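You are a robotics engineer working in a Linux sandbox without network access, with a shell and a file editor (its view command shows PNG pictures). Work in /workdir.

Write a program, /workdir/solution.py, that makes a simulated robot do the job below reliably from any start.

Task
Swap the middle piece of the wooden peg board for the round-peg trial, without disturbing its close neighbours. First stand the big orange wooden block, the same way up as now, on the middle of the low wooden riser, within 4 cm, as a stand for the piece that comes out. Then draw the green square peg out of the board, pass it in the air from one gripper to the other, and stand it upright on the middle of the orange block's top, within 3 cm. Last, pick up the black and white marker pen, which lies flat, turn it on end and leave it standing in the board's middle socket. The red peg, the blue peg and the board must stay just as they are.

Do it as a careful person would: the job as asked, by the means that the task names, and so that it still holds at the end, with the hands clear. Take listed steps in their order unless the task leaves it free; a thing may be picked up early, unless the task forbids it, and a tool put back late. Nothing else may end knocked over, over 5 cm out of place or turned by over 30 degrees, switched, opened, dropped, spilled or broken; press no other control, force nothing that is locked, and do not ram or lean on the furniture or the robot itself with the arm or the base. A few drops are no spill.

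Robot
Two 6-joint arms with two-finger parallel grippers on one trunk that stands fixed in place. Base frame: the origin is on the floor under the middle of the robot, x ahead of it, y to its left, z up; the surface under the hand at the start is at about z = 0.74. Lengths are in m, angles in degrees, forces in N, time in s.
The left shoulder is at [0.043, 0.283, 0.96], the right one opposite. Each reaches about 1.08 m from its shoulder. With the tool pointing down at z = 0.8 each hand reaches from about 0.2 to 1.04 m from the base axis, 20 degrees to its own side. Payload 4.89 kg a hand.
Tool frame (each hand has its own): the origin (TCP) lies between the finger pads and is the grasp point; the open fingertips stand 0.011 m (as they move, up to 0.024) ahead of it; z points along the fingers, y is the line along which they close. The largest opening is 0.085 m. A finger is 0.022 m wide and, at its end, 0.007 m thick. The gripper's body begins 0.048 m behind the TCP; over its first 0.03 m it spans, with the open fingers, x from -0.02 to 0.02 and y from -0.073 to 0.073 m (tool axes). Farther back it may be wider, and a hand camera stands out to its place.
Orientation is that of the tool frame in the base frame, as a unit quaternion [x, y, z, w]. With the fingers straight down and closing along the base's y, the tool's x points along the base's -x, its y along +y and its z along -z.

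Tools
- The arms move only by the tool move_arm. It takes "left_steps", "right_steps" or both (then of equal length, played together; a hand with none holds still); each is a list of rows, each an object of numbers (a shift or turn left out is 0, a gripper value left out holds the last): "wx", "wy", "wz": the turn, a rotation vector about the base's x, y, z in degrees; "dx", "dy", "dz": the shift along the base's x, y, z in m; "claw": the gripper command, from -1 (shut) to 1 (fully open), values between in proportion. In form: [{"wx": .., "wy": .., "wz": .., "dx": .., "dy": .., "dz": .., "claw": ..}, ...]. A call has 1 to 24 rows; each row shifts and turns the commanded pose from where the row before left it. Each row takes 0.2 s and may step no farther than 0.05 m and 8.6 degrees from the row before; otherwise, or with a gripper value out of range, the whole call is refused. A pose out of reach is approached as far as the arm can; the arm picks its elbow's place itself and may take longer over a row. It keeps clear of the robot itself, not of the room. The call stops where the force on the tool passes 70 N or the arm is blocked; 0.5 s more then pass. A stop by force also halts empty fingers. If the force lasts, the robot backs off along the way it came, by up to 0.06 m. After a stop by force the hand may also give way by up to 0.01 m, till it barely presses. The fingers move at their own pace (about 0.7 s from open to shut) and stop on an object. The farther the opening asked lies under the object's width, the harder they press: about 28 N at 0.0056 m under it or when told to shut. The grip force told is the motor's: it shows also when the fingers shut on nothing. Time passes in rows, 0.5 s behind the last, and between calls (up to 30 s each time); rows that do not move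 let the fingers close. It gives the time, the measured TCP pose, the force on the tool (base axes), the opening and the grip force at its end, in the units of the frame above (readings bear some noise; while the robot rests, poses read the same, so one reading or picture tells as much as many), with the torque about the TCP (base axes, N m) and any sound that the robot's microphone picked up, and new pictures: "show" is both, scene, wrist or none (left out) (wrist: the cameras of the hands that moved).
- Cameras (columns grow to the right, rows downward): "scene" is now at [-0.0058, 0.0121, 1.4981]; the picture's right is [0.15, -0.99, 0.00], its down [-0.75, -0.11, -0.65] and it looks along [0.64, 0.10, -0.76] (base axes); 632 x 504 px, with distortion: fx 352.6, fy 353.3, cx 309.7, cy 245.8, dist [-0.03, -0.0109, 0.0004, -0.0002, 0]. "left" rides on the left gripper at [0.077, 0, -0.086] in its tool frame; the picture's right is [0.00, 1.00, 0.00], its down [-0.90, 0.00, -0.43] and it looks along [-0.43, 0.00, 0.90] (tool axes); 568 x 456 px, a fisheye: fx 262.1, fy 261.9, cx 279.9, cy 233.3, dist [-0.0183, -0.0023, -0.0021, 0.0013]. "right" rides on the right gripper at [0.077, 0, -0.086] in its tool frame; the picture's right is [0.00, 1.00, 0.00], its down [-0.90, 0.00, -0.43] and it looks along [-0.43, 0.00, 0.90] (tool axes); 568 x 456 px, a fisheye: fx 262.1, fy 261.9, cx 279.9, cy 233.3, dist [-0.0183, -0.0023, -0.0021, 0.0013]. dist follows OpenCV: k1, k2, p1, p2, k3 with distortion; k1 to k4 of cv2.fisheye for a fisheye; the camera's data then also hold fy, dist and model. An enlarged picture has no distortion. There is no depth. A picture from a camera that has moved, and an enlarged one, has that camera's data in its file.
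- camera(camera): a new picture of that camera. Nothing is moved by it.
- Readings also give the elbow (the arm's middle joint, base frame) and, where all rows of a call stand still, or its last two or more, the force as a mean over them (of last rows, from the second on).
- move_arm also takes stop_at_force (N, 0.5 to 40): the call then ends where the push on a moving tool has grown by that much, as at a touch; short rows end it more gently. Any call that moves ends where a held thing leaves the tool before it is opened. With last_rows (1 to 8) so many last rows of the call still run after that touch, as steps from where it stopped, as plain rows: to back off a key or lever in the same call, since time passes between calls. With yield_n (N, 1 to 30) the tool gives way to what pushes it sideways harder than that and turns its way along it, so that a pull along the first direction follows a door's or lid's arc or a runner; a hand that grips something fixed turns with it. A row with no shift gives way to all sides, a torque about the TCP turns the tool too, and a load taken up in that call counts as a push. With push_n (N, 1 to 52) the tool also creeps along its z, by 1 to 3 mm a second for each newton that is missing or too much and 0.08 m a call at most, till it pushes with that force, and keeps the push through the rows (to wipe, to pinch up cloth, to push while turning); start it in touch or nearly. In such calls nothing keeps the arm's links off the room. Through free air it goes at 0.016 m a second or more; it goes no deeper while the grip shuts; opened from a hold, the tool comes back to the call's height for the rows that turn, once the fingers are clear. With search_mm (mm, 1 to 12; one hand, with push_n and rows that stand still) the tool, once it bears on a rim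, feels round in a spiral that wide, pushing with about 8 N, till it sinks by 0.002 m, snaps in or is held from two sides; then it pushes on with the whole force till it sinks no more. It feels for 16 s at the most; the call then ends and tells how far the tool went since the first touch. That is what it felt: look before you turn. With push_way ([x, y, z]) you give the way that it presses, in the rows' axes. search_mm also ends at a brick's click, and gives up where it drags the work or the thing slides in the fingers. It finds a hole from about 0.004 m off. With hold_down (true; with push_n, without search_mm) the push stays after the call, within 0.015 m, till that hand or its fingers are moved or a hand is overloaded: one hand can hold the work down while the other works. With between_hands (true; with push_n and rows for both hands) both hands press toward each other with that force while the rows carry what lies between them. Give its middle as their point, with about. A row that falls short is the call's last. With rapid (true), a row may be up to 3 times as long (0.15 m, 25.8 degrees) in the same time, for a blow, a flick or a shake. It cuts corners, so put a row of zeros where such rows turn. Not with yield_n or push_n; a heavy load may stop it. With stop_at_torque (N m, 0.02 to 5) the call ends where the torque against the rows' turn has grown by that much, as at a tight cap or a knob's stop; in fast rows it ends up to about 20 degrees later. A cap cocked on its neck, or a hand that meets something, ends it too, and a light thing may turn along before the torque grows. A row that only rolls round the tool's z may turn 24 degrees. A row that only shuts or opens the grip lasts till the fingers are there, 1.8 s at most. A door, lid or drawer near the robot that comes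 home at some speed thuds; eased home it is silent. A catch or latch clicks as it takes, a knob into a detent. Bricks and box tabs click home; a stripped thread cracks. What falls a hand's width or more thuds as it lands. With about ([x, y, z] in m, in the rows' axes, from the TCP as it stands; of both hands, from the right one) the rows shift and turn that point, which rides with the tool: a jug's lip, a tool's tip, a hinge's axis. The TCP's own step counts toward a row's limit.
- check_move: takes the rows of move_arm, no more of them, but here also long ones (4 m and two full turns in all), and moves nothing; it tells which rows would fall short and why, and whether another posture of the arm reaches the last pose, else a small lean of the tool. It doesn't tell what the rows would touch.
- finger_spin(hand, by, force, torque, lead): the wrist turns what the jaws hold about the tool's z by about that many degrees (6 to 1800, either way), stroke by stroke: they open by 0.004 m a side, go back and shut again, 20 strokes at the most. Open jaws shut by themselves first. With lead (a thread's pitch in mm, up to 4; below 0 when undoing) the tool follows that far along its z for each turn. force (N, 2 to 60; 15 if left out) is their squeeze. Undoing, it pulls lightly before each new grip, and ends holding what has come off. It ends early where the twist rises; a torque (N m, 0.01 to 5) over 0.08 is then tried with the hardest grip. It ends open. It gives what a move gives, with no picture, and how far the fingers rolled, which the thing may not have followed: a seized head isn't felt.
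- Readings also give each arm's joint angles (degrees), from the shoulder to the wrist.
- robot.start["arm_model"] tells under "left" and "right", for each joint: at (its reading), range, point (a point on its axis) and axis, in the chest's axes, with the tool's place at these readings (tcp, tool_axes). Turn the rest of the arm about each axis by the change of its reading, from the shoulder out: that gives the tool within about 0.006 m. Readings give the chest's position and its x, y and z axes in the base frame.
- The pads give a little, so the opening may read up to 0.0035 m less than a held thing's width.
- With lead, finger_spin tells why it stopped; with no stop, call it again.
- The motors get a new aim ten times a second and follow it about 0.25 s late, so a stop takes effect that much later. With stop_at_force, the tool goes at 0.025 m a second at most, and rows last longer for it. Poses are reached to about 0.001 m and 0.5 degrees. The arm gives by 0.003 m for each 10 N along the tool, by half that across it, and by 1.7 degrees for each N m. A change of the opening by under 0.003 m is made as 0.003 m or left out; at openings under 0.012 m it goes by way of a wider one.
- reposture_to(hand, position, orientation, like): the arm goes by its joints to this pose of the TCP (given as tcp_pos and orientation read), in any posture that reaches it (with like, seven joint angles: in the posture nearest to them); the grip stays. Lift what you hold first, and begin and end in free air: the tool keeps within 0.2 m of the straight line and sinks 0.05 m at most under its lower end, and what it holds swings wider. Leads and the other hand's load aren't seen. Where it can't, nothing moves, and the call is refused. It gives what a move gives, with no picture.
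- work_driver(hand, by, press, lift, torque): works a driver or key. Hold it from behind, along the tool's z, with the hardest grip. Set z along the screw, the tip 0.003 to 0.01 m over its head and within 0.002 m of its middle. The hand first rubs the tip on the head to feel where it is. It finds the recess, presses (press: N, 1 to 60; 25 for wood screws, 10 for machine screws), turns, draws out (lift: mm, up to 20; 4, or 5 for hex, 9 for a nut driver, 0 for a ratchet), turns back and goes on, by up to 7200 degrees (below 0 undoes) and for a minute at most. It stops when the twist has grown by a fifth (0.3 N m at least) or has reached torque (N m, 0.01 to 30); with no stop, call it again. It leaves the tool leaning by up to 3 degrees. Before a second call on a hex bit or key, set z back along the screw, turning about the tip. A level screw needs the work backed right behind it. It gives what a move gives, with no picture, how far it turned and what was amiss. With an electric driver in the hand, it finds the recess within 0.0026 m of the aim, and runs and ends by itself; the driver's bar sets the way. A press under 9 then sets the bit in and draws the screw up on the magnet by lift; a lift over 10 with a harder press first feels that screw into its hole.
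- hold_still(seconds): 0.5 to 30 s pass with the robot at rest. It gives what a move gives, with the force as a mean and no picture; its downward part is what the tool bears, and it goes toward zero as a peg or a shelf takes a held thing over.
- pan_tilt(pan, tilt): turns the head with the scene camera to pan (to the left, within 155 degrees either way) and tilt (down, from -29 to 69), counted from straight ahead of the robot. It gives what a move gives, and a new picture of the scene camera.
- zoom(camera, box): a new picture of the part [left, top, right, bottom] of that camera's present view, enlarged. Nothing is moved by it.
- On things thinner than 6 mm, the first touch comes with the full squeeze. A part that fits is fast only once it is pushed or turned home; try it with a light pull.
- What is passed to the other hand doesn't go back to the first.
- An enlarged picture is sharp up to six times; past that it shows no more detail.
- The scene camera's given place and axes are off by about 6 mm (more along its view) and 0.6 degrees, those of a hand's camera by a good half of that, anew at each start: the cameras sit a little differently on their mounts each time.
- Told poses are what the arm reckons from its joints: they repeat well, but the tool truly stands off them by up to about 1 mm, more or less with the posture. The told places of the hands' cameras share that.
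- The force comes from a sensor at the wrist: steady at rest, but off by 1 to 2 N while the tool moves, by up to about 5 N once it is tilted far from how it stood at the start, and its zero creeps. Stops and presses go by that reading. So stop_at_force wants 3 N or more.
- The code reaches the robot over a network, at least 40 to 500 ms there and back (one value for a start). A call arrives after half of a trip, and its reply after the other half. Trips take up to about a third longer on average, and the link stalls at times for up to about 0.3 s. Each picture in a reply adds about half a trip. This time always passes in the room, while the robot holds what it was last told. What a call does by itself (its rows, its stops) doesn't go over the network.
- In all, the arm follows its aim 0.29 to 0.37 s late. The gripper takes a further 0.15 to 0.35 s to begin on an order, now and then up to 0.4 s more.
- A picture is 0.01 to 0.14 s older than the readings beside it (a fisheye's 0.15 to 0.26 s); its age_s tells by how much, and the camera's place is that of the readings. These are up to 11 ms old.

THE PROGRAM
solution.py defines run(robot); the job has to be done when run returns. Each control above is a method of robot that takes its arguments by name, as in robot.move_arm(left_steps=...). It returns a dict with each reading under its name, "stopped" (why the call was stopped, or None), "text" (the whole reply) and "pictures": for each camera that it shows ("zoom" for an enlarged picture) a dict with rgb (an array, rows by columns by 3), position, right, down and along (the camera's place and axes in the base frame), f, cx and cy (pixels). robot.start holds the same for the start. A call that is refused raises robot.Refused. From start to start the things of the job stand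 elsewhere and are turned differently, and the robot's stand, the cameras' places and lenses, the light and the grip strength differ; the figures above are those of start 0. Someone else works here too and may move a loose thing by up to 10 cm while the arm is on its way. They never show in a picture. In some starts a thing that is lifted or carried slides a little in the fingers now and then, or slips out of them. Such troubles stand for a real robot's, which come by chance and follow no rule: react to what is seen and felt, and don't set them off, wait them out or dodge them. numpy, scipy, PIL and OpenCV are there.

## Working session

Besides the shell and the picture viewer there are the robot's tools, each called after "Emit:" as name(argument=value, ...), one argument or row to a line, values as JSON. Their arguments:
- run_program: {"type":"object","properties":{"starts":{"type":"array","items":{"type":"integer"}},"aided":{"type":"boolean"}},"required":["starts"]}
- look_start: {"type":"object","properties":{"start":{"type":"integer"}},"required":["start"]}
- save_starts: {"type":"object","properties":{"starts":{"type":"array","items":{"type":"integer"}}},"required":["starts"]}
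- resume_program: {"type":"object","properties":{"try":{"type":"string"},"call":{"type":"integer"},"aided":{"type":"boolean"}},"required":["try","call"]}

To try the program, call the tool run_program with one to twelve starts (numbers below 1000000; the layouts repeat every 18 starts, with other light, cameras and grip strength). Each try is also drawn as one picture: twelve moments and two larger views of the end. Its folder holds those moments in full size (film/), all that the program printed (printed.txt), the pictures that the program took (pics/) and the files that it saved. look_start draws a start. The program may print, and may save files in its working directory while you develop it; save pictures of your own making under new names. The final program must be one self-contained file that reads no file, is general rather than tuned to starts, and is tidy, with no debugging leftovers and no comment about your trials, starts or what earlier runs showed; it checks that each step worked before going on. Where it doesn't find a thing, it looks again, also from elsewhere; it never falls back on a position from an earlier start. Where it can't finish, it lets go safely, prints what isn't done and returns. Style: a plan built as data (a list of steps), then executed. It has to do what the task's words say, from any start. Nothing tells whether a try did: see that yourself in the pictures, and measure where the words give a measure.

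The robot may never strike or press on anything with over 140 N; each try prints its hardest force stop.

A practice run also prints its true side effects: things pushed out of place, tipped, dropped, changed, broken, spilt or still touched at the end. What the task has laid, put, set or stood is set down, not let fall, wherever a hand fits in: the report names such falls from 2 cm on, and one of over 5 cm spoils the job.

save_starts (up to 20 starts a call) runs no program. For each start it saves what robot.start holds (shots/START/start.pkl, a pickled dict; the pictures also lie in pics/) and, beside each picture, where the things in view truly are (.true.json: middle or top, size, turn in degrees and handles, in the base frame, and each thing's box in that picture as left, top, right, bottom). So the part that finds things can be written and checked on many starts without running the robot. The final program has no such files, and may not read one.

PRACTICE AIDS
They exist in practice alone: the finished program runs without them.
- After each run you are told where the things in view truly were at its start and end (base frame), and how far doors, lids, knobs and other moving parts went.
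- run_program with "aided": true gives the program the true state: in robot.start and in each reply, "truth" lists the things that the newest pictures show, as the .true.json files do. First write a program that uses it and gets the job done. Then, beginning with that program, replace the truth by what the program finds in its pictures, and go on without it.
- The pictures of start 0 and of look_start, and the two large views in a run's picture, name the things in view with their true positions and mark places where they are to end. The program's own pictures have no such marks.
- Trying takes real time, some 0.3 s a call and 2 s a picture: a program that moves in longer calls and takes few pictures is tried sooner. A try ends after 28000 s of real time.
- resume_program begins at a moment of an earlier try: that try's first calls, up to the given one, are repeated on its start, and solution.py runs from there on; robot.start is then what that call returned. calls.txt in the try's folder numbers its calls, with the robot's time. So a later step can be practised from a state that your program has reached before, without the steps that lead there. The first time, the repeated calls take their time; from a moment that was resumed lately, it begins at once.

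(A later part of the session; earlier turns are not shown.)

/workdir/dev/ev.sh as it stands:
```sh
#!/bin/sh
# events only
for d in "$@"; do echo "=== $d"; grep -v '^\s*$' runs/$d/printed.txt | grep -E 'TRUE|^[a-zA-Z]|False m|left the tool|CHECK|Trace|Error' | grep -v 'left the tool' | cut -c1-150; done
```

```bash
cd /workdir && cat parts/20_vision.py
```

```text
# ---------------------------------------------------------------- pictures

def ramp(values, low, high):
    return np.clip((values - low) / (high - low), 0, 1)


# How much a pixel looks like a colour, from log(red / green), log(green / blue) and log brightness,
# each taken relative to the wood of the table.
COLOURS = {
    "red": lambda a, b, v: ramp(a - b, 0.45, 0.8) * ramp(a, 0.1, 0.35),
    "green": lambda a, b, v: ramp(-a, 0.32, 0.55) * ramp(b - a, 0.0, 0.3),
    "blue": lambda a, b, v: ramp(-b, 0.58, 0.8) * ramp(-a, 0.2, 0.35),
    "orange": lambda a, b, v: ramp(a, -0.01, 0.12) * ramp(b - a, -0.45, -0.2),
    "pale": lambda a, b, v: ramp(-a - b, 0.15, 0.35) * ramp(a + b, -0.68, -0.55) * ramp(v, -0.3, 0.0),
    "white": lambda a, b, v: ramp(-a - b, 0.1, 0.5) * ramp(v, -0.55, -0.1) * ramp(-np.abs(a + 0.2), -0.35, -0.2),
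    "wood": lambda a, b, v: ramp(-np.abs(a), -0.2, -0.12) * ramp(-np.abs(b), -0.25, -0.15) * ramp(v, -0.9, -0.6),
    "black": lambda a, b, v: ramp(-v, 0.25, 0.7) * ramp(-a - b, -0.1, 0.25) * ramp(-np.abs(a + 0.15), -0.45, -0.3),
}


@dataclass
class Camera:
    """What has been learnt about one camera: how it sits on its mount, and the table's tone in it."""
    name: str
    mount: np.ndarray = field(default_factory=lambda: np.eye(4))
    wood: np.ndarray = None

    def doubt(self):
        """The likely error of the told place (m) and axes (rad)."""
        return np.repeat([0.006, 0.011] if self.name == "scene" else [0.0035, 0.006], 3)


class View:
    """One picture, with the geometry of its camera."""

    def __init__(self, picture, camera):
        self.camera, self.lens = camera, picture
        self.told = make_pose(np.c_[picture["right"], picture["down"], picture["along"]], picture["position"])
        self.rgb = cv2.GaussianBlur(picture["rgb"].astype(np.float32), (0, 0), 0.7)
        logs = np.log(self.rgb + 8)
        tones = np.dstack([logs[..., 0] - logs[..., 1], logs[..., 1] - logs[..., 2], logs.mean(2)])
        woody = (np.abs(tones[..., 0] - 0.3) < 0.2) & (np.abs(tones[..., 1] - 0.55) < 0.25) & (tones[..., 2] > 3.8)
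        wood = np.median(tones[woody], 0) if woody.any() else np.array([0.27, 0.5, 4.8])
        if camera.wood is None:
            camera.wood = wood
        self.tones = tones - np.r_[camera.wood[:2], wood[2]].astype(np.float32)
        self.maps = {}

    def pose(self):
        return self.told @ self.camera.mount

    def pixels(self, points):
        """Pixels of points given in the camera's frame, and whether they fall inside the picture."""
        lens = self.lens
        radius = np.maximum(np.hypot(points[..., 0], points[..., 1]), 1e-9)
        if lens.get("model") == "fisheye":
            angle = np.arctan2(radius, points[..., 2])
            spread = angle * np.polyval([*lens["dist"][::-1], 1], angle * angle)
            seen = (angle < 1.05) & (points[..., 1] < 0.56 * points[..., 2])    # the palm hides the rest
        else:
            slope = radius / np.maximum(points[..., 2], 1e-6)
            seen = slope < 1.4
            slope = np.minimum(slope, 1.4)
            spread = slope * np.polyval([*lens.get("dist", (0, 0))[1::-1], 1], slope * slope)
        pixels = points[..., :2] * (spread / radius)[..., None] * [lens["f"], lens.get("fy", lens["f"])]
        pixels += [lens["cx"], lens["cy"]]
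        height, width = self.rgb.shape[:2]
        return pixels, seen & (pixels > 1).all(-1) & (pixels < [width - 2, height - 2]).all(-1)

    def likeness(self, colour):
        if colour not in self.maps:
            self.maps[colour] = COLOURS[colour](*np.moveaxis(self.tones, 2, 0)).astype(np.float32)
        return self.maps[colour]

    def colour_at(self, colour, points):
        """Likeness to a colour at points of the camera's frame, and whether they are in the picture."""
        pixels, seen = self.pixels(points)
        index = np.where(seen[..., None], np.rint(pixels), 0).astype(int)
        return self.likeness(colour)[index[..., 1], index[..., 0]] * seen, seen


def sample(image, pixels):
    """Interpolated image values at an array of pixels."""
    flat = pixels.reshape(len(pixels), -1, 2).astype(np.float32)
    values = cv2.remap(image, flat, None, cv2.INTER_LINEAR, borderMode=cv2.BORDER_REPLICATE)
    return values.reshape(*pixels.shape[:-1], *image.shape[2:])


# ---------------------------------------------------------------- how the things look

class BoxShape:
    """A box with rounded edges; the faces named by their normals have its colour.

    A face that is seen flatter than the gloss mirrors its surroundings instead."""

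    def __init__(self, colour, size, centre=(0, 0, 0), rounding=0.0, faces="x+ x- y+ y- z+ z-", footless=False,
                 gloss=0.25):
        self.colour, self.rounding, self.gloss = colour, rounding, gloss
        half, rows = np.asarray(size) / 2 - rounding, []
        for (first, second, along), one, two in product(((0, 1, 2), (0, 2, 1), (1, 2, 0)), (-1, 1), (-1, 1)):
            painted = ["xyz"[axis] + "-+"[sign > 0] in faces for axis, sign in ((first, one), (second, two))]
            if not any(painted) or (footless and second == 2 and two < 0):
                continue
            count = int(np.clip(half[along] / half.max() * 12, 4, 12))
            for share in np.linspace(-1, 1, 2 * count + 1)[1::2] * 0.92:
                tangent, normal1, normal2 = np.eye(3)[[along, first, second]] * [[1], [one], [two]]
                rows.append((centre + half * (normal1 + normal2 + share * tangent), tangent, normal1, normal2, painted))
        self.points, self.tangents, self.normals1, self.normals2, self.painted = map(np.array, zip(*rows))

    def outline(self, eyes):
        """Points on the edges, their outward directions, and which of them bound the colour, for each eye."""
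        rays = unit(self.points - eyes[:, None])
        facing = -np.stack([(rays * self.normals1).sum(2), (rays * self.normals2).sum(2)], 2)
        shows = (facing > 0) & self.painted
        mirrors = (shows & (facing < self.gloss)).any(2)
        outward = unit(np.cross(self.tangents, rays))
        outward *= np.sign((outward * np.where(shows[..., :1], self.normals2, self.normals1)).sum(2))[..., None]
        return self.points + self.rounding * outward, outward, (shows[..., 0] ^ shows[..., 1]) & ~mirrors


class RodShape:
    """A stretch of a round rod along z; an end is 'free', a 'ring' where the colour changes, or None if hidden."""

    def __init__(self, colour, radius, low, high, ends):
        self.colour, self.radius = colour, radius
        self.ends = [end for end in zip((low, high), (-1, 1), ends) if end[2]]
        count = max(2, round((high - low) / 0.007))
        self.heights = np.linspace(low, high, 2 * count + 1)[1::2]

    def outline(self, eyes):
        near = unit(eyes * [1, 1, 0])[:, None]
        side = np.cross(UP, near)
        bulge = np.minimum(self.radius / np.linalg.norm(eyes[:, :2], axis=1), 0.9)[:, None, None]
        points, outward, bounds = [], [], [np.ones((len(eyes), 2 * len(self.heights)), bool)]
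        for sign in (-1, 1):
            radial = sign * np.sqrt(1 - bulge ** 2) * side + bulge * near
            points.append(self.radius * radial + self.heights[:, None] * UP)
            outward.append(np.broadcast_to(radial, points[-1].shape))
        angles = np.radians([-40, -14, 14, 40])[:, None]
        radial = np.cos(angles) * near + np.sin(angles) * side
        for height, sign, kind in self.ends:
            points.append((self.radius - 0.001 * (kind == "free")) * radial + height * UP)
            rays = unit(points[-1] - eyes[:, None])
            across = unit(np.cross(np.cross(UP, radial), rays))
            outward.append(across * np.sign(sign * across[..., 2:]))
            bounds.append((kind == "ring") | (sign * rays[..., 2] > -0.1))
        return np.concatenate(points, 1), np.concatenate(outward, 1), np.concatenate(bounds, 1)


def seated_peg(colour, x, top):
    """The part of a peg that shows above the board."""
    height = SIZE["peg"][2] - SOCKET_DEPTH
    return BoxShape(colour, (*SIZE["peg"][:2], height), (x, 0, top - height / 2), 0.0015, footless=True)


@dataclass
class Look:
    """The coloured shapes of a thing, points in and beside it with their colours, and how to search for it."""
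    shapes: list
    probes: list
    step: float
    length: float
    symmetry: int       # degrees of turn about z after which it looks the same


PEG_TOP = SIZE["board"][2] / 2 + SIZE["peg"][2] - SOCKET_DEPTH
BUTT = RodShape("black", 0.0085, -0.0675, -0.059, ("free", "ring"))
BARREL = RodShape("white", 0.0085, -0.059, 0.0185, ("ring", "ring"))
CAP = RodShape("black", 0.009, 0.0185, 0.0675, ("ring", "free"))
LOOKS = {
    "block": Look([BoxShape("orange", SIZE["block"], rounding=0.001, faces="y+ y- z+ z-", gloss=0)],
                  [("orange", (0, 0, 0.03))]
                  + [("orange", (x, y, 0.04)) for x, y in product((-0.045, 0.045), (-0.018, 0.018))],
                  0.007, 0.135, 180),
    "riser": Look([BoxShape("pale", SIZE["riser"], faces="z+")],
                  [("pale", (x, y, SIZE["riser"][2] / 2)) for x, y in product((0, -0.22, 0.22), (0, -0.1, 0.1))],
                  0.014, 0.487, 180),
    "board": Look([seated_peg("red", -PEG_PITCH, PEG_TOP), seated_peg("blue", PEG_PITCH, PEG_TOP)],
                  [("red", (-PEG_PITCH, 0, PEG_TOP - 0.015)), ("blue", (PEG_PITCH, 0, PEG_TOP - 0.015))],
                  0.006, 0.17, 360),
    "green": Look([BoxShape("green", SIZE["peg"], rounding=0.0015)],
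                  [("green", (0, 0, z)) for z in (0.0, 0.03, -0.03)], 0.005, 0.085, 90),
    "seated green": Look([seated_peg("green", 0, SIZE["peg"][2] / 2)],
                         [("green", (0, 0, z)) for z in (0.02, 0.038, 0.0)], 0.005, 0.085, 90),
    "pen": Look([BUTT, BARREL, CAP],
                [("white", (0, 0, 0)), ("white", (0, 0, -0.045)), ("black", (0, 0, 0.032)), ("black", (0, 0, 0.056))]
                + [("wood", (0, y, z)) for y, z in product((-0.02, 0.02), (-0.03, 0.04))],
                0.004, 0.135, 360),
    "pen on its butt": Look([RodShape("white", 0.0085, -0.04, 0.0185, (None, "ring")), CAP], [], 0.004, 0.135, 360),
    "pen on its cap": Look([BUTT, BARREL, RodShape("black", 0.009, 0.0185, 0.04, ("ring", None))], [], 0.004, 0.135, 360),
}


# ---------------------------------------------------------------- fitting a thing to pictures

def outline_score(look, poses, view, reach):
    """For each pose: how well the colours end at the outline, probed this far (m) to both sides of it."""
    to_camera = inverse(view.pose()) @ poses
    eyes = inverse(to_camera)[:, :3, 3]
    reach = np.maximum(reach, 1.3 * np.linalg.norm(eyes, axis=1) / view.lens["f"])[:, None, None]
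    total, count = 0, 0
    for shape in look.shapes:
        points, outward, bounds = shape.outline(eyes)
        inside, _ = view.colour_at(shape.colour, apply(to_camera, points - reach * outward))
        outside, seen = view.colour_at(shape.colour, apply(to_camera, points + reach * outward))
        total = total + (inside * (1 - outside) * seen * bounds).sum(1)
        count = count + bounds.sum(1)
    return total / np.maximum(count, 1)


def probe_score(probes, poses, view):
    to_camera = inverse(view.pose()) @ poses
    likeness = [view.colour_at(colour, to_camera[:, :3] @ [*point, 1])[0] for colour, point in probes]
    return np.mean(ramp(np.array(likeness), 0, 0.6), 0)


def nudged(pose, axes, changes):
    """Poses that differ from one by rows of three shifts and a rotation vector, along the given axes."""
    changes = np.atleast_2d(changes)
    poses = np.tile(pose, (len(changes), 1, 1))
    poses[:, :3, 3] += changes[:, :3] @ axes.T
    poses[:, :3, :3] = Rotation.from_rotvec(changes[:, 3:] @ axes.T).as_matrix() @ pose[:3, :3]
    return poses


def climb(look, pose, views, axes, spread, doubt):
    """Random search round a pose, closing in, for the best outline."""
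    random = np.random.default_rng(0)
    for scale in (1.0, 0.6, 0.35, 0.2):
        poses = nudged(pose, axes, np.vstack([np.zeros(6), random.normal(size=(220, 6)) * spread * scale]))
        scores = np.mean([outline_score(look, poses, view, look.step * max(scale, 0.4)) for view in views], 0)
        pose = poses[np.argmax(scores - doubt(poses))]
    return pose


@dataclass
class Edges:
    """Outline points of a thing, and the edges in one picture that they belong to."""
    view: View
    points: np.ndarray
    pixels: np.ndarray
    normals: np.ndarray
    weights: np.ndarray
    whole: int          # how many outline points were looked for, in the picture or out of it

    def misses(self, pose, mount=None):
        """Signed distances in pixels from the outline at a pose to the edges."""
        camera = self.view.told @ (self.view.camera.mount if mount is None else mount)
        return ((self.view.pixels(apply(inverse(camera) @ pose, self.points))[0] - self.pixels) * self.normals).sum(1)

    def grain(self, pose):
        """How many pixels an outline may miss by and still be right."""
        return max(0.7, 0.0004 * self.view.lens["f"] / np.linalg.norm(self.view.told[:3, 3] - pose[:3, 3]))


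def find_edges(look, pose, view, reach):
    """Look across the outline, up to the reach (m), for the sharpest step out of each shape's colour."""
    to_camera = inverse(view.pose()) @ pose
    eye = inverse(to_camera)[None, :3, 3]
    span = max(2.5, reach * view.lens["f"] / np.linalg.norm(eye))
    offsets = np.arange(-np.ceil(span) - 3, np.ceil(span) + 3.5, 0.5)
    found, whole = [(np.zeros((0, 3)), np.zeros((0, 2)), np.zeros((0, 2)), np.zeros(0))], 0
    for shape in look.shapes:
        points, outward, bounds = (part[0] for part in shape.outline(eye))
        whole += bounds.sum()
        pixels, seen = view.pixels(apply(to_camera, points))
        normals = unit(view.pixels(apply(to_camera, points + 1e-4 * outward))[0] - pixels)
        keep = bounds & seen
        if not keep.any():
            continue
        points, pixels, normals = points[keep], pixels[keep], normals[keep]
        sideways = normals[:, None, None, ::-1] * [1, -1] * np.array([-1.5, 0, 1.5])[:, None]
        comb = pixels[:, None, None] + offsets[:, None, None] * normals[:, None, None] + sideways
        rgb, like = sample(view.rgb, comb).mean(2), sample(view.likeness(shape.colour), comb).mean(2)
        change = rgb[:, 7:-5] - rgb[:, 5:-7]
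        grey = change.mean(2)
        step = np.sqrt(grey ** 2 + 9 * ((change - grey[..., None]) ** 2).sum(2))
        leaves = np.clip(like[:, :-12] * (1.15 - like[:, 12:]), 0, 1)
        merit = step * leaves * np.exp(-0.5 * (offsets[6:-6] / span) ** 2)
        rows, peak = np.arange(len(points)), merit.argmax(1)
        for _ in range(3):
            around = np.clip(peak[:, None] + [-1, 0, 1], 0, step.shape[1] - 1)
            peak = around[rows, step[rows[:, None], around].argmax(1)]
        before, at, after = step[rows[:, None], np.clip(peak[:, None] + [-1, 0, 1], 0, step.shape[1] - 1)].T
        fine = np.clip(0.5 * (after - before) / np.maximum(2 * at - before - after, 1e-6), -0.5, 0.5)
        distance = offsets[6:-6][peak] + 0.5 * fine
        weights = ramp(at, 1.5, 5) * ramp(leaves[rows, peak], 0.1, 0.4)
        found.append((points, pixels + distance[:, None] * normals, normals, weights))
    return Edges(view, *map(np.concatenate, zip(*found)), whole)


def least_misses(misses, size, weights, limits=(6.0, 4.0, 2.5, 1.5, 1.5)):
    """Robust Gauss-Newton over unknowns that are scaled to be of size one beforehand."""
    values = np.zeros(size)
    for limit in limits:
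        now = misses(values)
        slopes = np.array([(misses(values + 1e-3 * row) - now) / 1e-3 for row in np.eye(size)])
        trust = weights / (1 + (now / limit) ** 2) ** 2
        values -= np.linalg.solve(slopes * trust @ slopes.T + np.eye(size), slopes @ (trust * now) + values)
    return values


@dataclass
class Fit:
    pose: np.ndarray
    match: float        # the share of the outline that lies on edges
    edges: list
    merit: float = 0.0


def align(look, pose, views, axes, freedom):
    """Pull the outline onto the edges; freedom tells how far the pose may go along and about the axes."""
    start, now = pose, pose
    for reach in (0.6 * look.step, 0.3 * look.step, 0.2 * look.step):
        edges = [find_edges(look, now, view, reach) for view in views]
        grains = [e.grain(now) for e in edges]

        def misses(values):
            moved = nudged(start, axes, values * freedom)[0]
            return np.concatenate([e.misses(moved) / grain for e, grain in zip(edges, grains)])

        values = least_misses(misses, 6, np.concatenate([e.weights for e in edges]))
        now = nudged(start, axes, values * freedom)[0]
    on_edge = np.concatenate([e.weights for e in edges]) * (np.abs(misses(values)) < 2)
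    return Fit(now, on_edge.sum() / max(sum(e.whole for e in edges), 1), edges)


RESTING = np.array([0.02, 0.02, 0.0005, 0.002, 0.002, 0.3])
UNSURE_HEIGHT = np.array([0.02, 0.02, 0.006, 0.01, 0.01, 0.3])
IN_FINGERS = np.array([0.012, 0.001, 0.012, 0.01, 0.2, 0.01])
LEANING = np.array([0.01, 0.01, 0.002, 0.2, 0.2, 0.001])


def best_fit(look, poses, views, axes, spread, freedom, doubt=lambda poses: np.zeros(len(poses))):
    """Refine the most promising of many poses, and keep the best; doubt tells what counts against a pose."""
    scores = np.mean([outline_score(look, poses, view, look.step) for view in views], 0) - doubt(poses)
    chosen = []
    for pose in poses[np.argsort(-scores)[:400]]:
        if len(chosen) < 4 and all(np.abs(pose[:3, 3] - other[:3, 3]).max() > 1.6 * look.step
                                   or np.abs(pose[:3, :3] - other[:3, :3]).max() > 0.2 for other in chosen):
            chosen.append(pose)
    fits = [align(look, climb(look, pose, views, axes, spread, doubt), views, axes, freedom) for pose in chosen]
    for fit in fits:
        score = np.mean([outline_score(look, fit.pose[None], view, 0.4 * look.step) for view in views])
        fit.merit = fit.match + score - 2 * doubt(fit.pose[None])[0]
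    return max(fits, key=lambda fit: fit.merit)


def search(look, view, posture, places, freedom=RESTING):
    """The best fit of a thing in the given posture at any of the places, turned in any way about the vertical."""
    yaw_step = np.degrees(2.4 * look.step / look.length)
    poses = np.tile(posture, (len(places), 1, 1))
    poses[:, :3, 3] = places
    if not any(look.probes[0][1][:2]):
        poses = poses[probe_score(look.probes[:1], poses, view) > 0.4]
    period = look.symmetry if posture[2, 2] > 0.5 else 360
    hopeful = []
    for rotation in Rotation.from_euler("z", np.arange(0, period, yaw_step), degrees=True).as_matrix():
        poses[:, :3, :3] = rotation @ posture[:3, :3]
        scores = probe_score(look.probes, poses, view)
        order = np.argsort(-scores)[:400]
        hopeful.append((scores[order], poses[order]))
    scores, poses = map(np.concatenate, zip(*hopeful))
    poses = poses[np.argsort(-scores)[:min(5000, (scores > 0.6).sum())]]
    spread = np.r_[look.step, look.step, 0, 0, 0, np.radians(yaw_step)] * 0.8
    return best_fit(look, poses, [view], np.eye(3), spread, freedom) if len(poses) else None


def track(look, pose, views, spread, freedom=RESTING):
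    """The best fit of a resting thing within about the spread (m) of where it is thought to be."""
    steps = np.r_[spread, spread, min(spread, freedom[2]), 0, 0, 5 * spread]
    return best_fit(look, pose[None], views, np.eye(3), steps, freedom)


def fit_in_fingers(look, tool, inside, views):
    """The best fit of a held thing, which may have slid along the pads or turned between them."""
    def doubt(poses):
        change = inverse(tool) @ poses @ inverse(inside)
        return 0.05 * np.hypot(np.linalg.norm(change[:, :3, 3], axis=1) / 0.012, change[:, 0, 2] / 0.12)

    slides, turns = np.arange(-0.036, 0.037, 0.004), np.radians(np.arange(-36, 37, 4))
    changes = np.array([(x, 0, z, 0, angle, 0) for x, z, angle in product(slides, slides, turns)])
    poses = nudged(tool, tool[:3, :3], changes) @ inside
    return best_fit(look, poses, views, tool[:3, :3], np.array([0.003, 0, 0.003, 0, 0.04, 0]), IN_FINGERS, doubt)


def fit_in_socket(standing, views):
    """The best fit of the pen in its socket, either end down; it may lean, and its foot has some play."""
    def doubt(poses):
        return 1.0 * (np.abs(poses[:, 2, 2]) < np.cos(np.radians(42)))

    foot = shift(*standing[:3, 3]) @ shift(z=-SIZE["pen"][2] / 2)
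    play, leans = np.arange(-0.009, 0.01, 0.0045), np.radians(np.arange(-40, 41, 4))
    changes = np.array([(x, y, 0.009 * np.sin(np.hypot(a, b)), a, b, 0)
                        for x, y, a, b in product(play, play, leans, leans)
                        if np.hypot(a, b) < 0.72 and max(abs(x + 0.03 * b), abs(y - 0.03 * a)) < 0.012])
    poses = nudged(foot, np.eye(3), changes) @ inverse(foot) @ standing
    spread = np.array([0.002, 0.002, 0.001, 0.03, 0.03, 0])
    fits = [best_fit(LOOKS[look], poses @ turn("x", flip), views, np.eye(3), spread, LEANING, doubt)
            for look, flip in (("pen on its butt", 0), ("pen on its cap", 180))]
    return max(fits, key=lambda fit: fit.merit)


def calibrate(board, fits):
    """Adjust the board's pose and the mounts of all cameras that saw it, together; returns the pose.

    Each arm stands a little off its told pose, so each camera may see the board a little shifted."""
    board = upright(board, TABLE_Z + SIZE["board"][2] / 2)
    edges = [e for fit in fits for e in fit.edges]
    cameras = {e.view.camera.name: e.view.camera for e in edges}

    def unpack(values):
        pose = nudged(board, np.eye(3), values[:6] * RESTING)[0]
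        return pose, {name: (shift(*nine[6:] * 0.001) @ pose, twist(nine[:6] * camera.doubt()))
                      for (name, camera), nine in zip(cameras.items(), values[6:].reshape(-1, 9))}

    def misses(values):
        seen = unpack(values)[1]
        return np.concatenate([e.misses(*seen[e.view.camera.name]) / e.grain(board) for e in edges])

    weights = 0.25 * np.concatenate([e.weights for e in edges])
    pose, seen = unpack(least_misses(misses, 6 + 9 * len(cameras), weights, (30, 12, 6, 3, 2, 1.5)))
    for name, camera in cameras.items():
        camera.mount = seen[name][1]
    return pose
```

View /workdir/runs/011_start3/film.png

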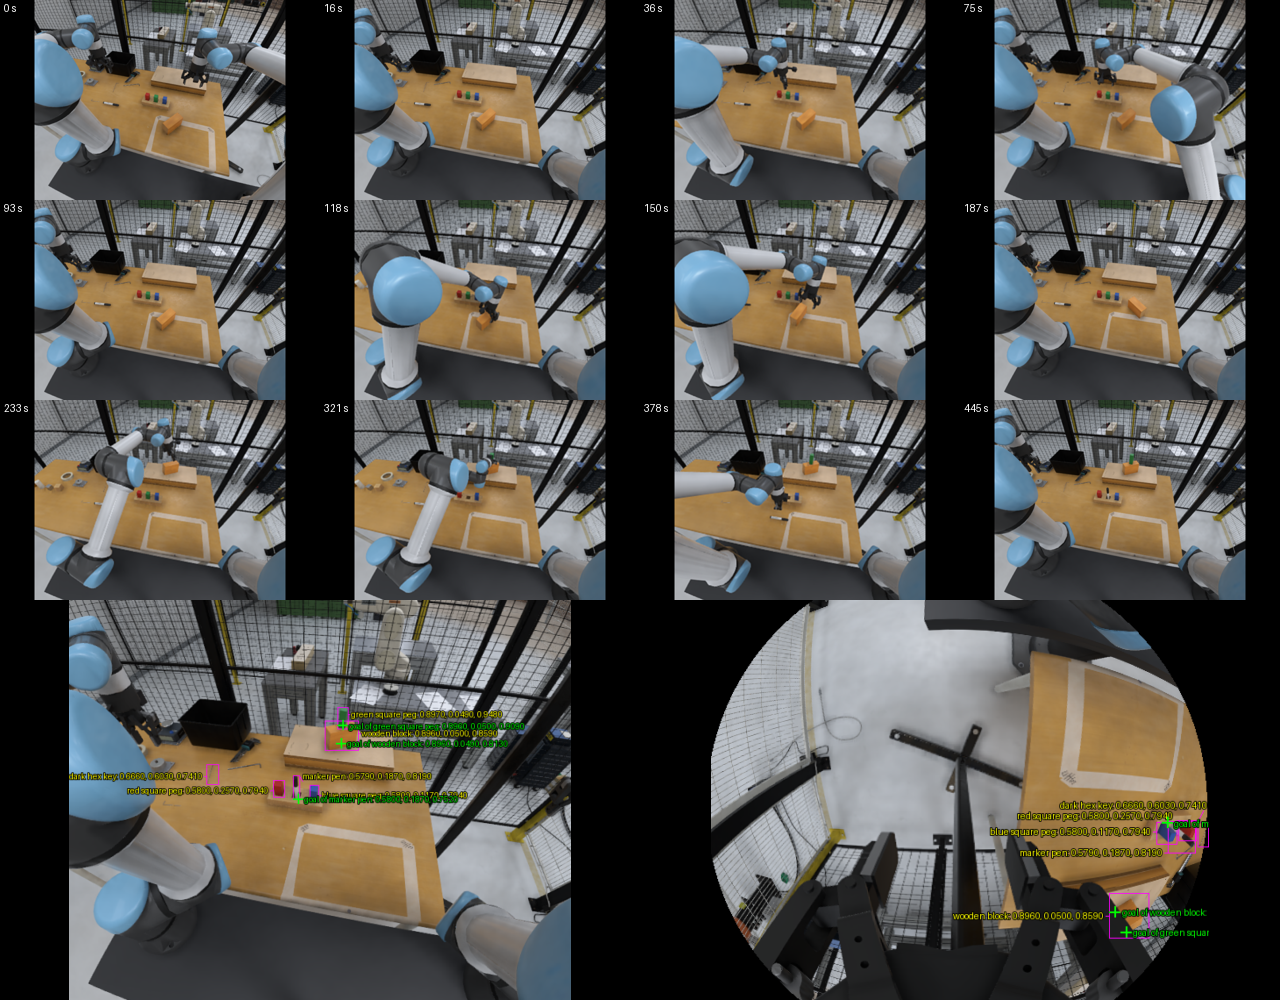

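Emit:
run_program(
  starts=[400,401,402,403,404,405,406,407,408,409,410,411],
  aided=true,
)

```text
start 400: the program ran to its end; ended at 384 s after 187 calls; force stops 0; side effects: none; picture: runs/012_start400/film.png
truly, at the start (base frame, m): wooden block middle [0.301, -0.088, 0.786], turned 48.0 degrees; wooden riser top [0.896, -0.163, 0.813], turned -90.0 degrees; green square peg middle [0.58, -0.025, 0.794], turned -90.0 degrees; marker pen middle [0.281, 0.228, 0.749], turned -155.0 degrees; middle peg socket top [0.58, -0.025, 0.752], turned -90.0 degrees; red square peg middle [0.58, 0.045, 0.794], turned -90.0 degrees; blue square peg middle [0.58, -0.095, 0.794], turned -90.0 degrees; loose 5 mm hex key middle [0.725, 0.321, 0.742], turned -65.0 degrees; peg board middle [0.58, -0.025, 0.761], turned -90.0 degrees; dark hex key middle [0.666, 0.453, 0.741], turned 15.0 degrees; 4 mm hex key middle [0.828, 0.343, 0.749], turned -101.0 degrees; 6 mm hex key middle [0.832, 0.344, 0.749], turned -101.0 degrees; 7 mm hex key middle [0.836, 0.35, 0.746], turned -101.0 degrees; hex key holder middle [0.874, 0.36, 0.755], turned -101.0 degrees; 8 mm hex key middle [0.843, 0.361, 0.747], turned -101.0 degrees; wooden riser middle [0.896, -0.163, 0.776], turned -90.0 degrees
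truly, at the end (base frame, m): wooden block middle [0.896, -0.163, 0.859], turned 130.0 degrees; wooden riser top [0.896, -0.163, 0.813], turned -90.0 degrees; green square peg middle [0.898, -0.164, 0.948], turned -49.0 degrees; marker pen middle [0.582, -0.026, 0.819], turned -95.0 degrees; middle peg socket top [0.58, -0.025, 0.752], turned -90.0 degrees; red square peg middle [0.58, 0.045, 0.794], turned -90.0 degrees; blue square peg middle [0.58, -0.095, 0.794], turned -90.0 degrees; thin hex key middle [0.475, 0.54, 0.741], turned 97.0 degrees; dark hex key middle [0.666, 0.453, 0.741], turned 15.0 degrees; wooden cube middle [0.56, 0.86, 0.765], turned -78.0 degrees
truly, parts that move: socket screw turns from 0 (shut) to 270 (open) degrees: 0 at the start, 0 to 0 on the way, 0 at the end

start 401: the program ran to its end; ended at 320 s after 191 calls; force stops 0; side effects: none; picture: runs/012_start401/film.png
truly, at the start (base frame, m): wooden block middle [0.316, -0.05, 0.786], turned 57.0 degrees; wooden riser top [0.815, -0.138, 0.813], turned -90.0 degrees; green square peg middle [0.499, 0.0, 0.794], turned -90.0 degrees; marker pen middle [0.369, 0.351, 0.749], turned -110.0 degrees; middle peg socket top [0.499, 0.0, 0.752], turned -90.0 degrees; red square peg middle [0.499, 0.07, 0.794], turned -90.0 degrees; blue square peg middle [0.499, -0.07, 0.794], turned -90.0 degrees; peg board middle [0.499, 0.0, 0.761], turned -90.0 degrees; wooden riser middle [0.815, -0.138, 0.776], turned -90.0 degrees
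truly, at the end (base frame, m): wooden block middle [0.816, -0.138, 0.859], turned 20.0 degrees; wooden riser top [0.815, -0.138, 0.813], turned -90.0 degrees; green square peg middle [0.818, -0.138, 0.948], turned -160.0 degrees; marker pen middle [0.5, 0.0, 0.819], turned -95.0 degrees; middle peg socket top [0.499, 0.0, 0.752], turned -90.0 degrees; red square peg middle [0.499, 0.07, 0.794], turned -90.0 degrees; blue square peg middle [0.499, -0.07, 0.794], turned -90.0 degrees; thin hex key middle [0.475, 0.64, 0.741], turned 97.0 degrees; dark hex key middle [0.666, 0.553, 0.741], turned 15.0 degrees

start 402: the program ran to its end; ended at 341 s after 188 calls; force stops 0; side effects: none; picture: runs/012_start402/film.png
truly, at the start (base frame, m): wooden block middle [0.354, -0.042, 0.786], turned 61.0 degrees; wooden riser top [0.946, -0.168, 0.813], turned -90.0 degrees; green square peg middle [0.63, -0.03, 0.794], turned -90.0 degrees; marker pen middle [0.425, 0.209, 0.749], turned 125.0 degrees; middle peg socket top [0.63, -0.03, 0.752], turned -90.0 degrees; red square peg middle [0.63, 0.04, 0.794], turned -90.0 degrees; blue square peg middle [0.63, -0.1, 0.794], turned -90.0 degrees; peg board middle [0.63, -0.03, 0.761], turned -90.0 degrees
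truly, at the end (base frame, m): wooden block middle [0.948, -0.167, 0.859], turned -140.0 degrees; wooden riser top [0.946, -0.168, 0.813], turned -90.0 degrees; green square peg middle [0.951, -0.168, 0.948], turned -150.0 degrees; marker pen middle [0.632, -0.03, 0.819], turned 96.0 degrees; middle peg socket top [0.63, -0.03, 0.752], turned -90.0 degrees; red square peg middle [0.63, 0.04, 0.794], turned -90.0 degrees; blue square peg middle [0.63, -0.1, 0.794], turned -90.0 degrees; thin hex key middle [0.525, 0.54, 0.741], turned 97.0 degrees; socket screw middle [0.71, 0.72, 0.779], turned to 0.0 degrees (shut 0.0, open 270.0)
truly, parts that move: socket screw turns from 0 (shut) to 270 (open) degrees: 0 at the start, 0 to 0 on the way, 0 at the end

start 403: the program ran to its end; ended at 356 s after 188 calls; force stops 0; side effects: none; picture: runs/012_start403/film.png
truly, at the start (base frame, m): wooden block middle [0.439, 0.232, 0.786], turned 13.0 degrees; wooden riser top [0.996, 0.04, 0.813], turned -90.0 degrees; green square peg middle [0.68, 0.179, 0.794], turned -90.0 degrees; marker pen middle [0.409, 0.489, 0.749], turned 159.0 degrees; middle peg socket top [0.68, 0.179, 0.752], turned -90.0 degrees; red square peg middle [0.68, 0.249, 0.794], turned -90.0 degrees; blue square peg middle [0.68, 0.109, 0.794], turned -90.0 degrees; thin hex key middle [0.575, 0.64, 0.741], turned 97.0 degrees; dark hex key middle [0.766, 0.553, 0.741], turned 15.0 degrees; peg board middle [0.68, 0.179, 0.761], turned -90.0 degrees
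truly, at the end (base frame, m): wooden block middle [0.995, 0.041, 0.859], turned 130.0 degrees; wooden riser top [0.996, 0.04, 0.813], turned -90.0 degrees; green square peg middle [0.995, 0.04, 0.948], turned -49.0 degrees; marker pen middle [0.68, 0.178, 0.819], turned -94.0 degrees; middle peg socket top [0.68, 0.179, 0.752], turned -90.0 degrees; red square peg middle [0.68, 0.249, 0.794], turned -90.0 degrees; blue square peg middle [0.68, 0.109, 0.794], turned -90.0 degrees

start 404: the program ran to its end; ended at 320 s after 188 calls; force stops 0; side effects: none; picture: runs/012_start404/film.png
truly, at the start (base frame, m): wooden block middle [0.439, 0.293, 0.786], turned 13.0 degrees; wooden riser top [0.996, 0.101, 0.813], turned -90.0 degrees; green square peg middle [0.68, 0.24, 0.794], turned -90.0 degrees; marker pen middle [0.441, 0.595, 0.749], turned 90.0 degrees; middle peg socket top [0.68, 0.24, 0.752], turned -90.0 degrees; red square peg middle [0.68, 0.31, 0.794], turned -90.0 degrees; blue square peg middle [0.68, 0.17, 0.794], turned -90.0 degrees; peg board middle [0.68, 0.24, 0.761], turned -90.0 degrees; thin hex key middle [0.575, 0.69, 0.741], turned 97.0 degrees
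truly, at the end (base frame, m): wooden block middle [0.993, 0.102, 0.859], turned 140.0 degrees; wooden riser top [0.996, 0.101, 0.813], turned -90.0 degrees; green square peg middle [0.996, 0.102, 0.948], turned -30.0 degrees; marker pen middle [0.679, 0.24, 0.819], turned -84.0 degrees; middle peg socket top [0.68, 0.24, 0.752], turned -90.0 degrees; red square peg middle [0.68, 0.31, 0.794], turned -90.0 degrees; blue square peg middle [0.68, 0.17, 0.794], turned -90.0 degrees

start 405: the program ran to its end; ended at 348 s after 197 calls; force stops 0; side effects: none; picture: runs/012_start405/film.png
truly, at the start (base frame, m): wooden block middle [0.465, -0.16, 0.786], turned -102.0 degrees; wooden riser top [0.874, -0.288, 0.813], turned -90.0 degrees; green square peg middle [0.558, -0.15, 0.794], turned -90.0 degrees; marker pen middle [0.448, 0.261, 0.749], turned -128.0 degrees; middle peg socket top [0.558, -0.15, 0.752], turned -90.0 degrees; red square peg middle [0.558, -0.08, 0.794], turned -90.0 degrees; blue square peg middle [0.558, -0.22, 0.794], turned -90.0 degrees; peg board middle [0.558, -0.15, 0.761], turned -90.0 degrees; loose 5 mm hex key middle [0.775, 0.272, 0.742], turned -65.0 degrees
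truly, at the end (base frame, m): wooden block middle [0.871, -0.285, 0.859], turned -120.0 degrees; wooden riser top [0.874, -0.288, 0.813], turned -90.0 degrees; green square peg middle [0.869, -0.285, 0.948], turned -161.0 degrees; marker pen middle [0.557, -0.149, 0.819], turned -85.0 degrees; middle peg socket top [0.558, -0.15, 0.752], turned -90.0 degrees; red square peg middle [0.558, -0.08, 0.794], turned -90.0 degrees; blue square peg middle [0.558, -0.22, 0.794], turned -90.0 degrees; thin hex key middle [0.525, 0.49, 0.741], turned 97.0 degrees; wooden cube middle [0.61, 0.81, 0.765], turned -78.0 degrees
truly, parts that move: socket screw turns from 0 (shut) to 270 (open) degrees: 0 at the start, 0 to 0 on the way, 0 at the end

start 406: the program ran to its end; ended at 442 s after 257 calls; force stops 0; side effects: none; picture: runs/012_start406/film.png
truly, at the start (base frame, m): wooden block middle [0.384, -0.201, 0.786], turned -87.0 degrees; wooden riser top [0.946, -0.247, 0.813], turned -90.0 degrees; green square peg middle [0.63, -0.109, 0.794], turned -90.0 degrees; marker pen middle [0.348, 0.295, 0.749], turned 70.0 degrees; middle peg socket top [0.63, -0.109, 0.752], turned -90.0 degrees; red square peg middle [0.63, -0.039, 0.794], turned -90.0 degrees; blue square peg middle [0.63, -0.179, 0.794], turned -90.0 degrees; peg board middle [0.63, -0.109, 0.761], turned -90.0 degrees
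truly, at the end (base frame, m): wooden block middle [0.948, -0.246, 0.859], turned -30.0 degrees; green square peg middle [0.948, -0.247, 0.948], turned 170.0 degrees; marker pen middle [0.629, -0.109, 0.819], turned -86.0 degrees; middle peg socket top [0.63, -0.109, 0.752], turned -90.0 degrees; red square peg middle [0.63, -0.039, 0.794], turned -90.0 degrees; blue square peg middle [0.63, -0.179, 0.794], turned -90.0 degrees; thin hex key middle [0.525, 0.59, 0.741], turned 97.0 degrees

start 407: the program ran to its end; ended at 448 s after 247 calls; force stops 0; side effects: peg tipped; picture: runs/012_start407/film.png
truly, at the start (base frame, m): wooden block middle [0.382, -0.145, 0.786], turned -55.0 degrees; wooden riser top [0.896, -0.22, 0.813], turned -90.0 degrees; green square peg middle [0.58, -0.082, 0.794], turned -90.0 degrees; marker pen middle [0.291, 0.241, 0.749], turned 177.0 degrees; middle peg socket top [0.58, -0.082, 0.752], turned -90.0 degrees; red square peg middle [0.58, -0.012, 0.794], turned -90.0 degrees; blue square peg middle [0.58, -0.152, 0.794], turned -90.0 degrees; peg board middle [0.58, -0.082, 0.761], turned -90.0 degrees; loose 5 mm hex key middle [0.725, 0.222, 0.742], turned -65.0 degrees; dark hex key middle [0.666, 0.354, 0.741], turned 15.0 degrees; 4 mm hex key middle [0.828, 0.243, 0.749], turned -101.0 degrees; 6 mm hex key middle [0.832, 0.244, 0.749], turned -101.0 degrees; thin hex key middle [0.475, 0.44, 0.741], turned 97.0 degrees; 7 mm hex key middle [0.835, 0.251, 0.746], turned -101.0 degrees; 8 mm hex key middle [0.843, 0.261, 0.746], turned -101.0 degrees; hex key holder middle [0.874, 0.26, 0.755], turned -101.0 degrees
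truly, at the end (base frame, m): wooden block middle [0.896, -0.22, 0.859], turned -140.0 degrees; green square peg middle [0.7, 0.2, 0.755], turned -31.0 degrees; marker pen middle [0.291, 0.241, 0.749], turned 177.0 degrees; middle peg socket top [0.58, -0.082, 0.752], turned -90.0 degrees; red square peg middle [0.58, -0.012, 0.794], turned -90.0 degrees; blue square peg middle [0.58, -0.152, 0.794], turned -90.0 degrees; loose 5 mm hex key middle [0.726, 0.222, 0.742], turned -65.0 degrees; dark hex key middle [0.666, 0.354, 0.741], turned 15.0 degrees; 4 mm hex key middle [0.828, 0.243, 0.749], turned -101.0 degrees; 6 mm hex key middle [0.832, 0.244, 0.749], turned -101.0 degrees; 7 mm hex key middle [0.835, 0.251, 0.746], turned -101.0 degrees; 8 mm hex key middle [0.843, 0.261, 0.746], turned -101.0 degrees; hex key holder middle [0.874, 0.26, 0.755], turned -101.0 degrees; black parts bin middle [0.937, 0.429, 0.815], turned -90.0 degrees; peg board middle [0.58, -0.082, 0.761], turned -90.0 degrees; thin hex key middle [0.475, 0.44, 0.741], turned 97.0 degrees
truly, parts that move: socket screw turns from 0 (shut) to 270 (open) degrees: 0 at the start, 0 to 0 on the way, 0 at the end

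start 408: the program ran to its end; ended at 330 s after 181 calls; force stops 0; side effects: none; picture: runs/012_start408/film.png
truly, at the start (base frame, m): wooden block middle [0.389, 0.275, 0.786], turned 13.0 degrees; wooden riser top [0.946, 0.083, 0.813], turned -90.0 degrees; green square peg middle [0.63, 0.222, 0.794], turned -90.0 degrees; marker pen middle [0.501, 0.393, 0.749], turned -126.0 degrees; middle peg socket top [0.63, 0.222, 0.752], turned -90.0 degrees; red square peg middle [0.63, 0.292, 0.794], turned -90.0 degrees; blue square peg middle [0.63, 0.152, 0.794], turned -90.0 degrees; peg board middle [0.63, 0.222, 0.761], turned -90.0 degrees; thin hex key middle [0.525, 0.69, 0.741], turned 97.0 degrees
truly, at the end (base frame, m): wooden block middle [0.944, 0.082, 0.859], turned 130.0 degrees; wooden riser top [0.946, 0.083, 0.813], turned -90.0 degrees; green square peg middle [0.944, 0.081, 0.948], turned -40.0 degrees; marker pen middle [0.629, 0.223, 0.819], turned -86.0 degrees; middle peg socket top [0.63, 0.222, 0.752], turned -90.0 degrees; red square peg middle [0.63, 0.292, 0.794], turned -90.0 degrees; blue square peg middle [0.63, 0.152, 0.794], turned -90.0 degrees; thin hex key middle [0.525, 0.69, 0.741], turned 97.0 degrees

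start 409: the program ran to its end; ended at 418 s after 213 calls; force stops 0; side effects: none; picture: runs/012_start409/film.png
truly, at the start (base frame, m): wooden block middle [0.345, -0.042, 0.786], turned 94.0 degrees; wooden riser top [0.996, -0.096, 0.813], turned -90.0 degrees; green square peg middle [0.68, 0.042, 0.794], turned -90.0 degrees; marker pen middle [0.556, 0.454, 0.749], turned 12.0 degrees; middle peg socket top [0.68, 0.042, 0.752], turned -90.0 degrees; red square peg middle [0.68, 0.112, 0.794], turned -90.0 degrees; blue square peg middle [0.68, -0.028, 0.794], turned -90.0 degrees; loose 5 mm hex key middle [0.825, 0.321, 0.742], turned -65.0 degrees; dark hex key middle [0.766, 0.453, 0.741], turned 15.0 degrees; peg board middle [0.68, 0.042, 0.761], turned -90.0 degrees; thin hex key middle [0.575, 0.54, 0.741], turned 97.0 degrees; 4 mm hex key middle [0.928, 0.343, 0.749], turned -101.0 degrees; 6 mm hex key middle [0.932, 0.344, 0.749], turned -101.0 degrees; 7 mm hex key middle [0.935, 0.35, 0.746], turned -101.0 degrees; 8 mm hex key middle [0.943, 0.361, 0.746], turned -101.0 degrees; hex key holder middle [0.974, 0.36, 0.755], turned -101.0 degrees
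truly, at the end (base frame, m): wooden block middle [0.997, -0.095, 0.859], turned -140.0 degrees; wooden riser top [0.996, -0.096, 0.813], turned -90.0 degrees; green square peg middle [0.997, -0.096, 0.948], turned -131.0 degrees; marker pen middle [0.679, 0.042, 0.819], turned -84.0 degrees; middle peg socket top [0.68, 0.042, 0.752], turned -90.0 degrees; red square peg middle [0.68, 0.112, 0.794], turned -90.0 degrees; blue square peg middle [0.68, -0.028, 0.794], turned -90.0 degrees; thin hex key middle [0.575, 0.54, 0.741], turned 97.0 degrees

start 410: the program ran to its end; ended at 332 s after 189 calls; force stops 0; side effects: none; picture: runs/012_start410/film.png
truly, at the start (base frame, m): wooden block middle [0.472, -0.012, 0.786], turned -71.0 degrees; wooden riser top [0.946, 0.006, 0.813], turned -90.0 degrees; green square peg middle [0.63, 0.144, 0.794], turned -90.0 degrees; marker pen middle [0.347, 0.316, 0.749], turned 59.0 degrees; middle peg socket top [0.63, 0.144, 0.752], turned -90.0 degrees; red square peg middle [0.63, 0.214, 0.794], turned -90.0 degrees; blue square peg middle [0.63, 0.074, 0.794], turned -90.0 degrees; peg board middle [0.63, 0.144, 0.761], turned -90.0 degrees
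truly, at the end (base frame, m): wooden block middle [0.946, 0.005, 0.859], turned -50.0 degrees; wooden riser top [0.946, 0.006, 0.813], turned -90.0 degrees; green square peg middle [0.946, 0.006, 0.948], turned -39.0 degrees; marker pen middle [0.632, 0.143, 0.819], turned 96.0 degrees; middle peg socket top [0.63, 0.144, 0.752], turned -90.0 degrees; red square peg middle [0.63, 0.214, 0.794], turned -90.0 degrees; blue square peg middle [0.63, 0.074, 0.794], turned -90.0 degrees

start 411: the program ran to its end; ended at 362 s after 190 calls; force stops 0; side effects: none; picture: runs/012_start411/film.png
truly, at the start (base frame, m): wooden block middle [0.439, 0.244, 0.786], turned 13.0 degrees; wooden riser top [0.996, 0.052, 0.813], turned -90.0 degrees; green square peg middle [0.68, 0.191, 0.794], turned -90.0 degrees; marker pen middle [0.442, 0.575, 0.749], turned 42.0 degrees; middle peg socket top [0.68, 0.191, 0.752], turned -90.0 degrees; red square peg middle [0.68, 0.261, 0.794], turned -90.0 degrees; blue square peg middle [0.68, 0.121, 0.794], turned -90.0 degrees; peg board middle [0.68, 0.191, 0.761], turned -90.0 degrees; thin hex key middle [0.575, 0.64, 0.741], turned 97.0 degrees
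truly, at the end (base frame, m): wooden block middle [0.994, 0.052, 0.859], turned 130.0 degrees; wooden riser top [0.996, 0.052, 0.813], turned -90.0 degrees; green square peg middle [0.994, 0.051, 0.948], turned -49.0 degrees; marker pen middle [0.678, 0.191, 0.819], turned -86.0 degrees; middle peg socket top [0.68, 0.191, 0.752], turned -90.0 degrees; red square peg middle [0.68, 0.261, 0.794], turned -90.0 degrees; blue square peg middle [0.68, 0.121, 0.794], turned -90.0 degrees; thin hex key middle [0.575, 0.64, 0.741], turned 97.0 degrees
```

```bash
cd /workdir && dev/ev.sh $(cd runs; ls -d 012_*) | grep -v "job is done"; echo; grep -v '^\s*$' runs/012_start407/printed.txt | cut -c1-170 | tail -50
```

```text
=== 012_start400
=== 012_start401
 109.3   TRUE MOVE block [ 0.316 -0.05   0.786] -> [0.333 0.014 0.786] tilt 0 pick/aim
 110.3   TRUE MOVE block [0.333 0.014 0.786] -> [0.335 0.02  0.786] tilt 0 pick/aim
=== 012_start402
=== 012_start403
=== 012_start404
=== 012_start405
 146.4   TRUE SLIDE block in right [ 0. -0. 19.] -> [ 2. -0. 50.] tilt 0 z 0.86 put/carry
=== 012_start406
 121.8   TRUE MOVE block [ 0.384 -0.201  0.786] -> [ 0.327 -0.163  0.786] tilt 0 pick/aim
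 123.0 still_there block False m 0.09
 222.8   TRUE SLIDE green in left [-7. -0. 37.] -> [-22.  -1. 108.] tilt 0 z 0.782 hand_over
pass the peg to the other gripper: the green slipped out of the left hand
 264.1   TRUE SLIDE green in left [-14.  -0.  36.] -> [-35. -12.  92.] tilt 0 z 0.782 hand_over
pass the peg to the other gripper: the green slipped out of the left hand
 342.9   TRUE SLIDE green in right [-14.  -0.   4.] -> [-10.   0.   6.] tilt 3 z 0.934 put/carry
 346.5   TRUE SLIDE green in right [-10.   0.   6.] -> [-7. -0.  6.] tilt 5 z 0.975 put/carry
=== 012_start407
 139.5   TRUE SLIDE block in right [ 0.  0. 20.] -> [-2. -0. 51.] tilt 0 z 0.787 put/carry
stand the block on the middle of the riser: the block slid in the fingers
 195.1   TRUE SLIDE block in right [ 0. -0. 20.] -> [ 0.  0. 26.] tilt 0 z 0.821 put/carry
draw the green peg out of the board: the green slid in the fingers
 359.7   TRUE SLIDE green in right [-16.  -0.   3.] -> [82. 33. 99.] tilt 87 z 0.758 put/carry
stand the peg on the middle of the block: the green slipped out of the right hand
draw the green peg out of the board: the green lay awkwardly and has been shifted
draw the green peg out of the board: the right arm has no free route
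draw the green peg out of the board: the right arm has no free route
draw the green peg out of the board: the right arm has no free route
draw the green peg out of the board: the right arm has no free route
draw the green peg out of the board: the right arm has no free route
draw the green peg out of the board: the right arm has no free route
Not done: draw the green peg out of the board; pass the peg to the other gripper; stand the peg on the middle of the block; pick up the marker pen; st
=== 012_start408
=== 012_start409
 158.5   TRUE SLIDE block in right [-20.  -0.  31.] -> [-24.  -0.  36.] tilt 2 z 0.884 put/carry
draw the green peg out of the board: the green slipped out of the left hand
=== 012_start410
=== 012_start411

 179.2 still_there block True m 0.81
 185.6 grasp right block True 0.055
 188.9 check_grip right block slid 0.3 lean 0.2 err [-0.1 -0.1 -1.4] true tilt 0 m 0.62
 188.9 choose_place block [   0.897   -0.22     0.881 -140.195    0.423    0.015]
 195.1   TRUE SLIDE block in right [ 0. -0. 20.] -> [ 0.  0. 26.] tilt 0 z 0.821 put/carry
 196.3 check_grip right block slid 4.9 lean 0.5 err [-0.  -0.7 -0.6] true tilt 0 m 0.76
 203.8 check_grip right block slid 1.0 lean 1.3 err [ 0.1 -1.6  0.2] true tilt 1 m 0.68
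 208.7 check_grip right block slid 0.3 lean 0.1 err [ 0.8 -1.   0.5] true tilt 1 m 0.64
 217.3   stopped: put stopped in row 11 (right hand): the force on the tool changed by as much as was asked; the
 235.1 spot green True err [-0.1 -0.2  0.5] true tilt 0 m 0.42/0.42/0.92
 235.1 choose_grip green left [  0.58   -0.082   0.833  89.421   0.    -11.998] False
 248.6 spot green True err [-0.2  0.4  0.5] true tilt 0 m 0.67/0.39/1.00
 253.2 still_there green True m 1.00
 259.7 grasp left green True 0.0301
 263.7 check_grip left green slid 13.3 lean 0.7 err [-0.6  0.4  0.8] true tilt 1 m 0.85
 269.9   stopped: pick/set_down stopped in row 16 (left hand): the force on the tool changed by as much as was asked; the 
draw the green peg out of the board: the green slid in the fingers
 285.1 spot green True err [-0.4  0.2  0.6] true tilt 0 m 0.50/0.46/0.96
 285.1 choose_grip green left [  0.58   -0.082   0.833  89.105   0.002 -12.009] False
 298.4 spot green True err [-0.4  0.9  0.4] true tilt 0 m 0.67/0.31/1.00
 303.0 still_there green True m 0.88
 308.8 grasp left green True 0.0301
 312.8 check_grip left green slid 1.3 lean 0.3 err [-0.7 -0.   0.7] true tilt 0 m 0.85
 312.8 choose_meeting left [  0.6     0.279   0.892   9.588   0.404 -12.253]
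 323.5 check_grip left green slid 1.8 lean 0.3 err [ 1.1 -0.1 -0.6] true tilt 0 m 0.96
 336.0 check_grip left green slid 0.6 lean 0.3 err [ 0.8 -0.2 -0.1] true tilt 0 m 0.97
 345.9 grasp right green True 0.0301
 354.9 check_grip right green slid 0.6 lean 0.8 err [ 0.8  0.9 -0.8] true tilt 0 m 0.55
 354.9 choose_place green [ 0.889 -0.226  0.936 29.765  0.02  65.581]
 359.7   stopped: put/carry stopped in row 8 (right hand): the held thing left the tool; the commanded pose is now the
 359.7   TRUE SLIDE green in right [-16.  -0.   3.] -> [82. 33. 99.] tilt 87 z 0.758 put/carry
stand the peg on the middle of the block: the green slipped out of the right hand
 371.1 spot green True err [ 3.2  0.6 -3. ] true tilt 87 m 1.00/0.33/0.90
 371.1 choose_grip green right [  0.712   0.199   0.767 168.659   0.    -10.031] True
 385.5 spot green True err [-1.5 -0.8 -2.9] true tilt 87 m 0.75/1.00
 390.1 spot green True err [-1.  -0.6 -2.9] true tilt 87 m 0.50/1.00
 394.6 still_there green True m 1.00
 400.9 grasp right green True 0.0301
 404.4 check_grip right green slid 4.1 lean 88.7 err [-0.5 -0.7  0.8] true tilt 87 m 0.65
 404.4 choose_spot right [  0.7     0.202   0.763 123.148   0.629  -8.638]
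 412.8   stopped: pick/put_aside/set_down stopped in row 11 (right hand): the force on the tool changed by as much as was asked; the
draw the green peg out of the board: the green lay awkwardly and has been shifted
draw the green peg out of the board: the right arm has no free route
draw the green peg out of the board: the right arm has no free route
draw the green peg out of the board: the right arm has no free route
draw the green peg out of the board: the right arm has no free route
draw the green peg out of the board: the right arm has no free route
draw the green peg out of the board: the right arm has no free route
Not done: draw the green peg out of the board; pass the peg to the other gripper; stand the peg on the middle of the block; pick up the marker pen; stand the pen in the m
..........
```

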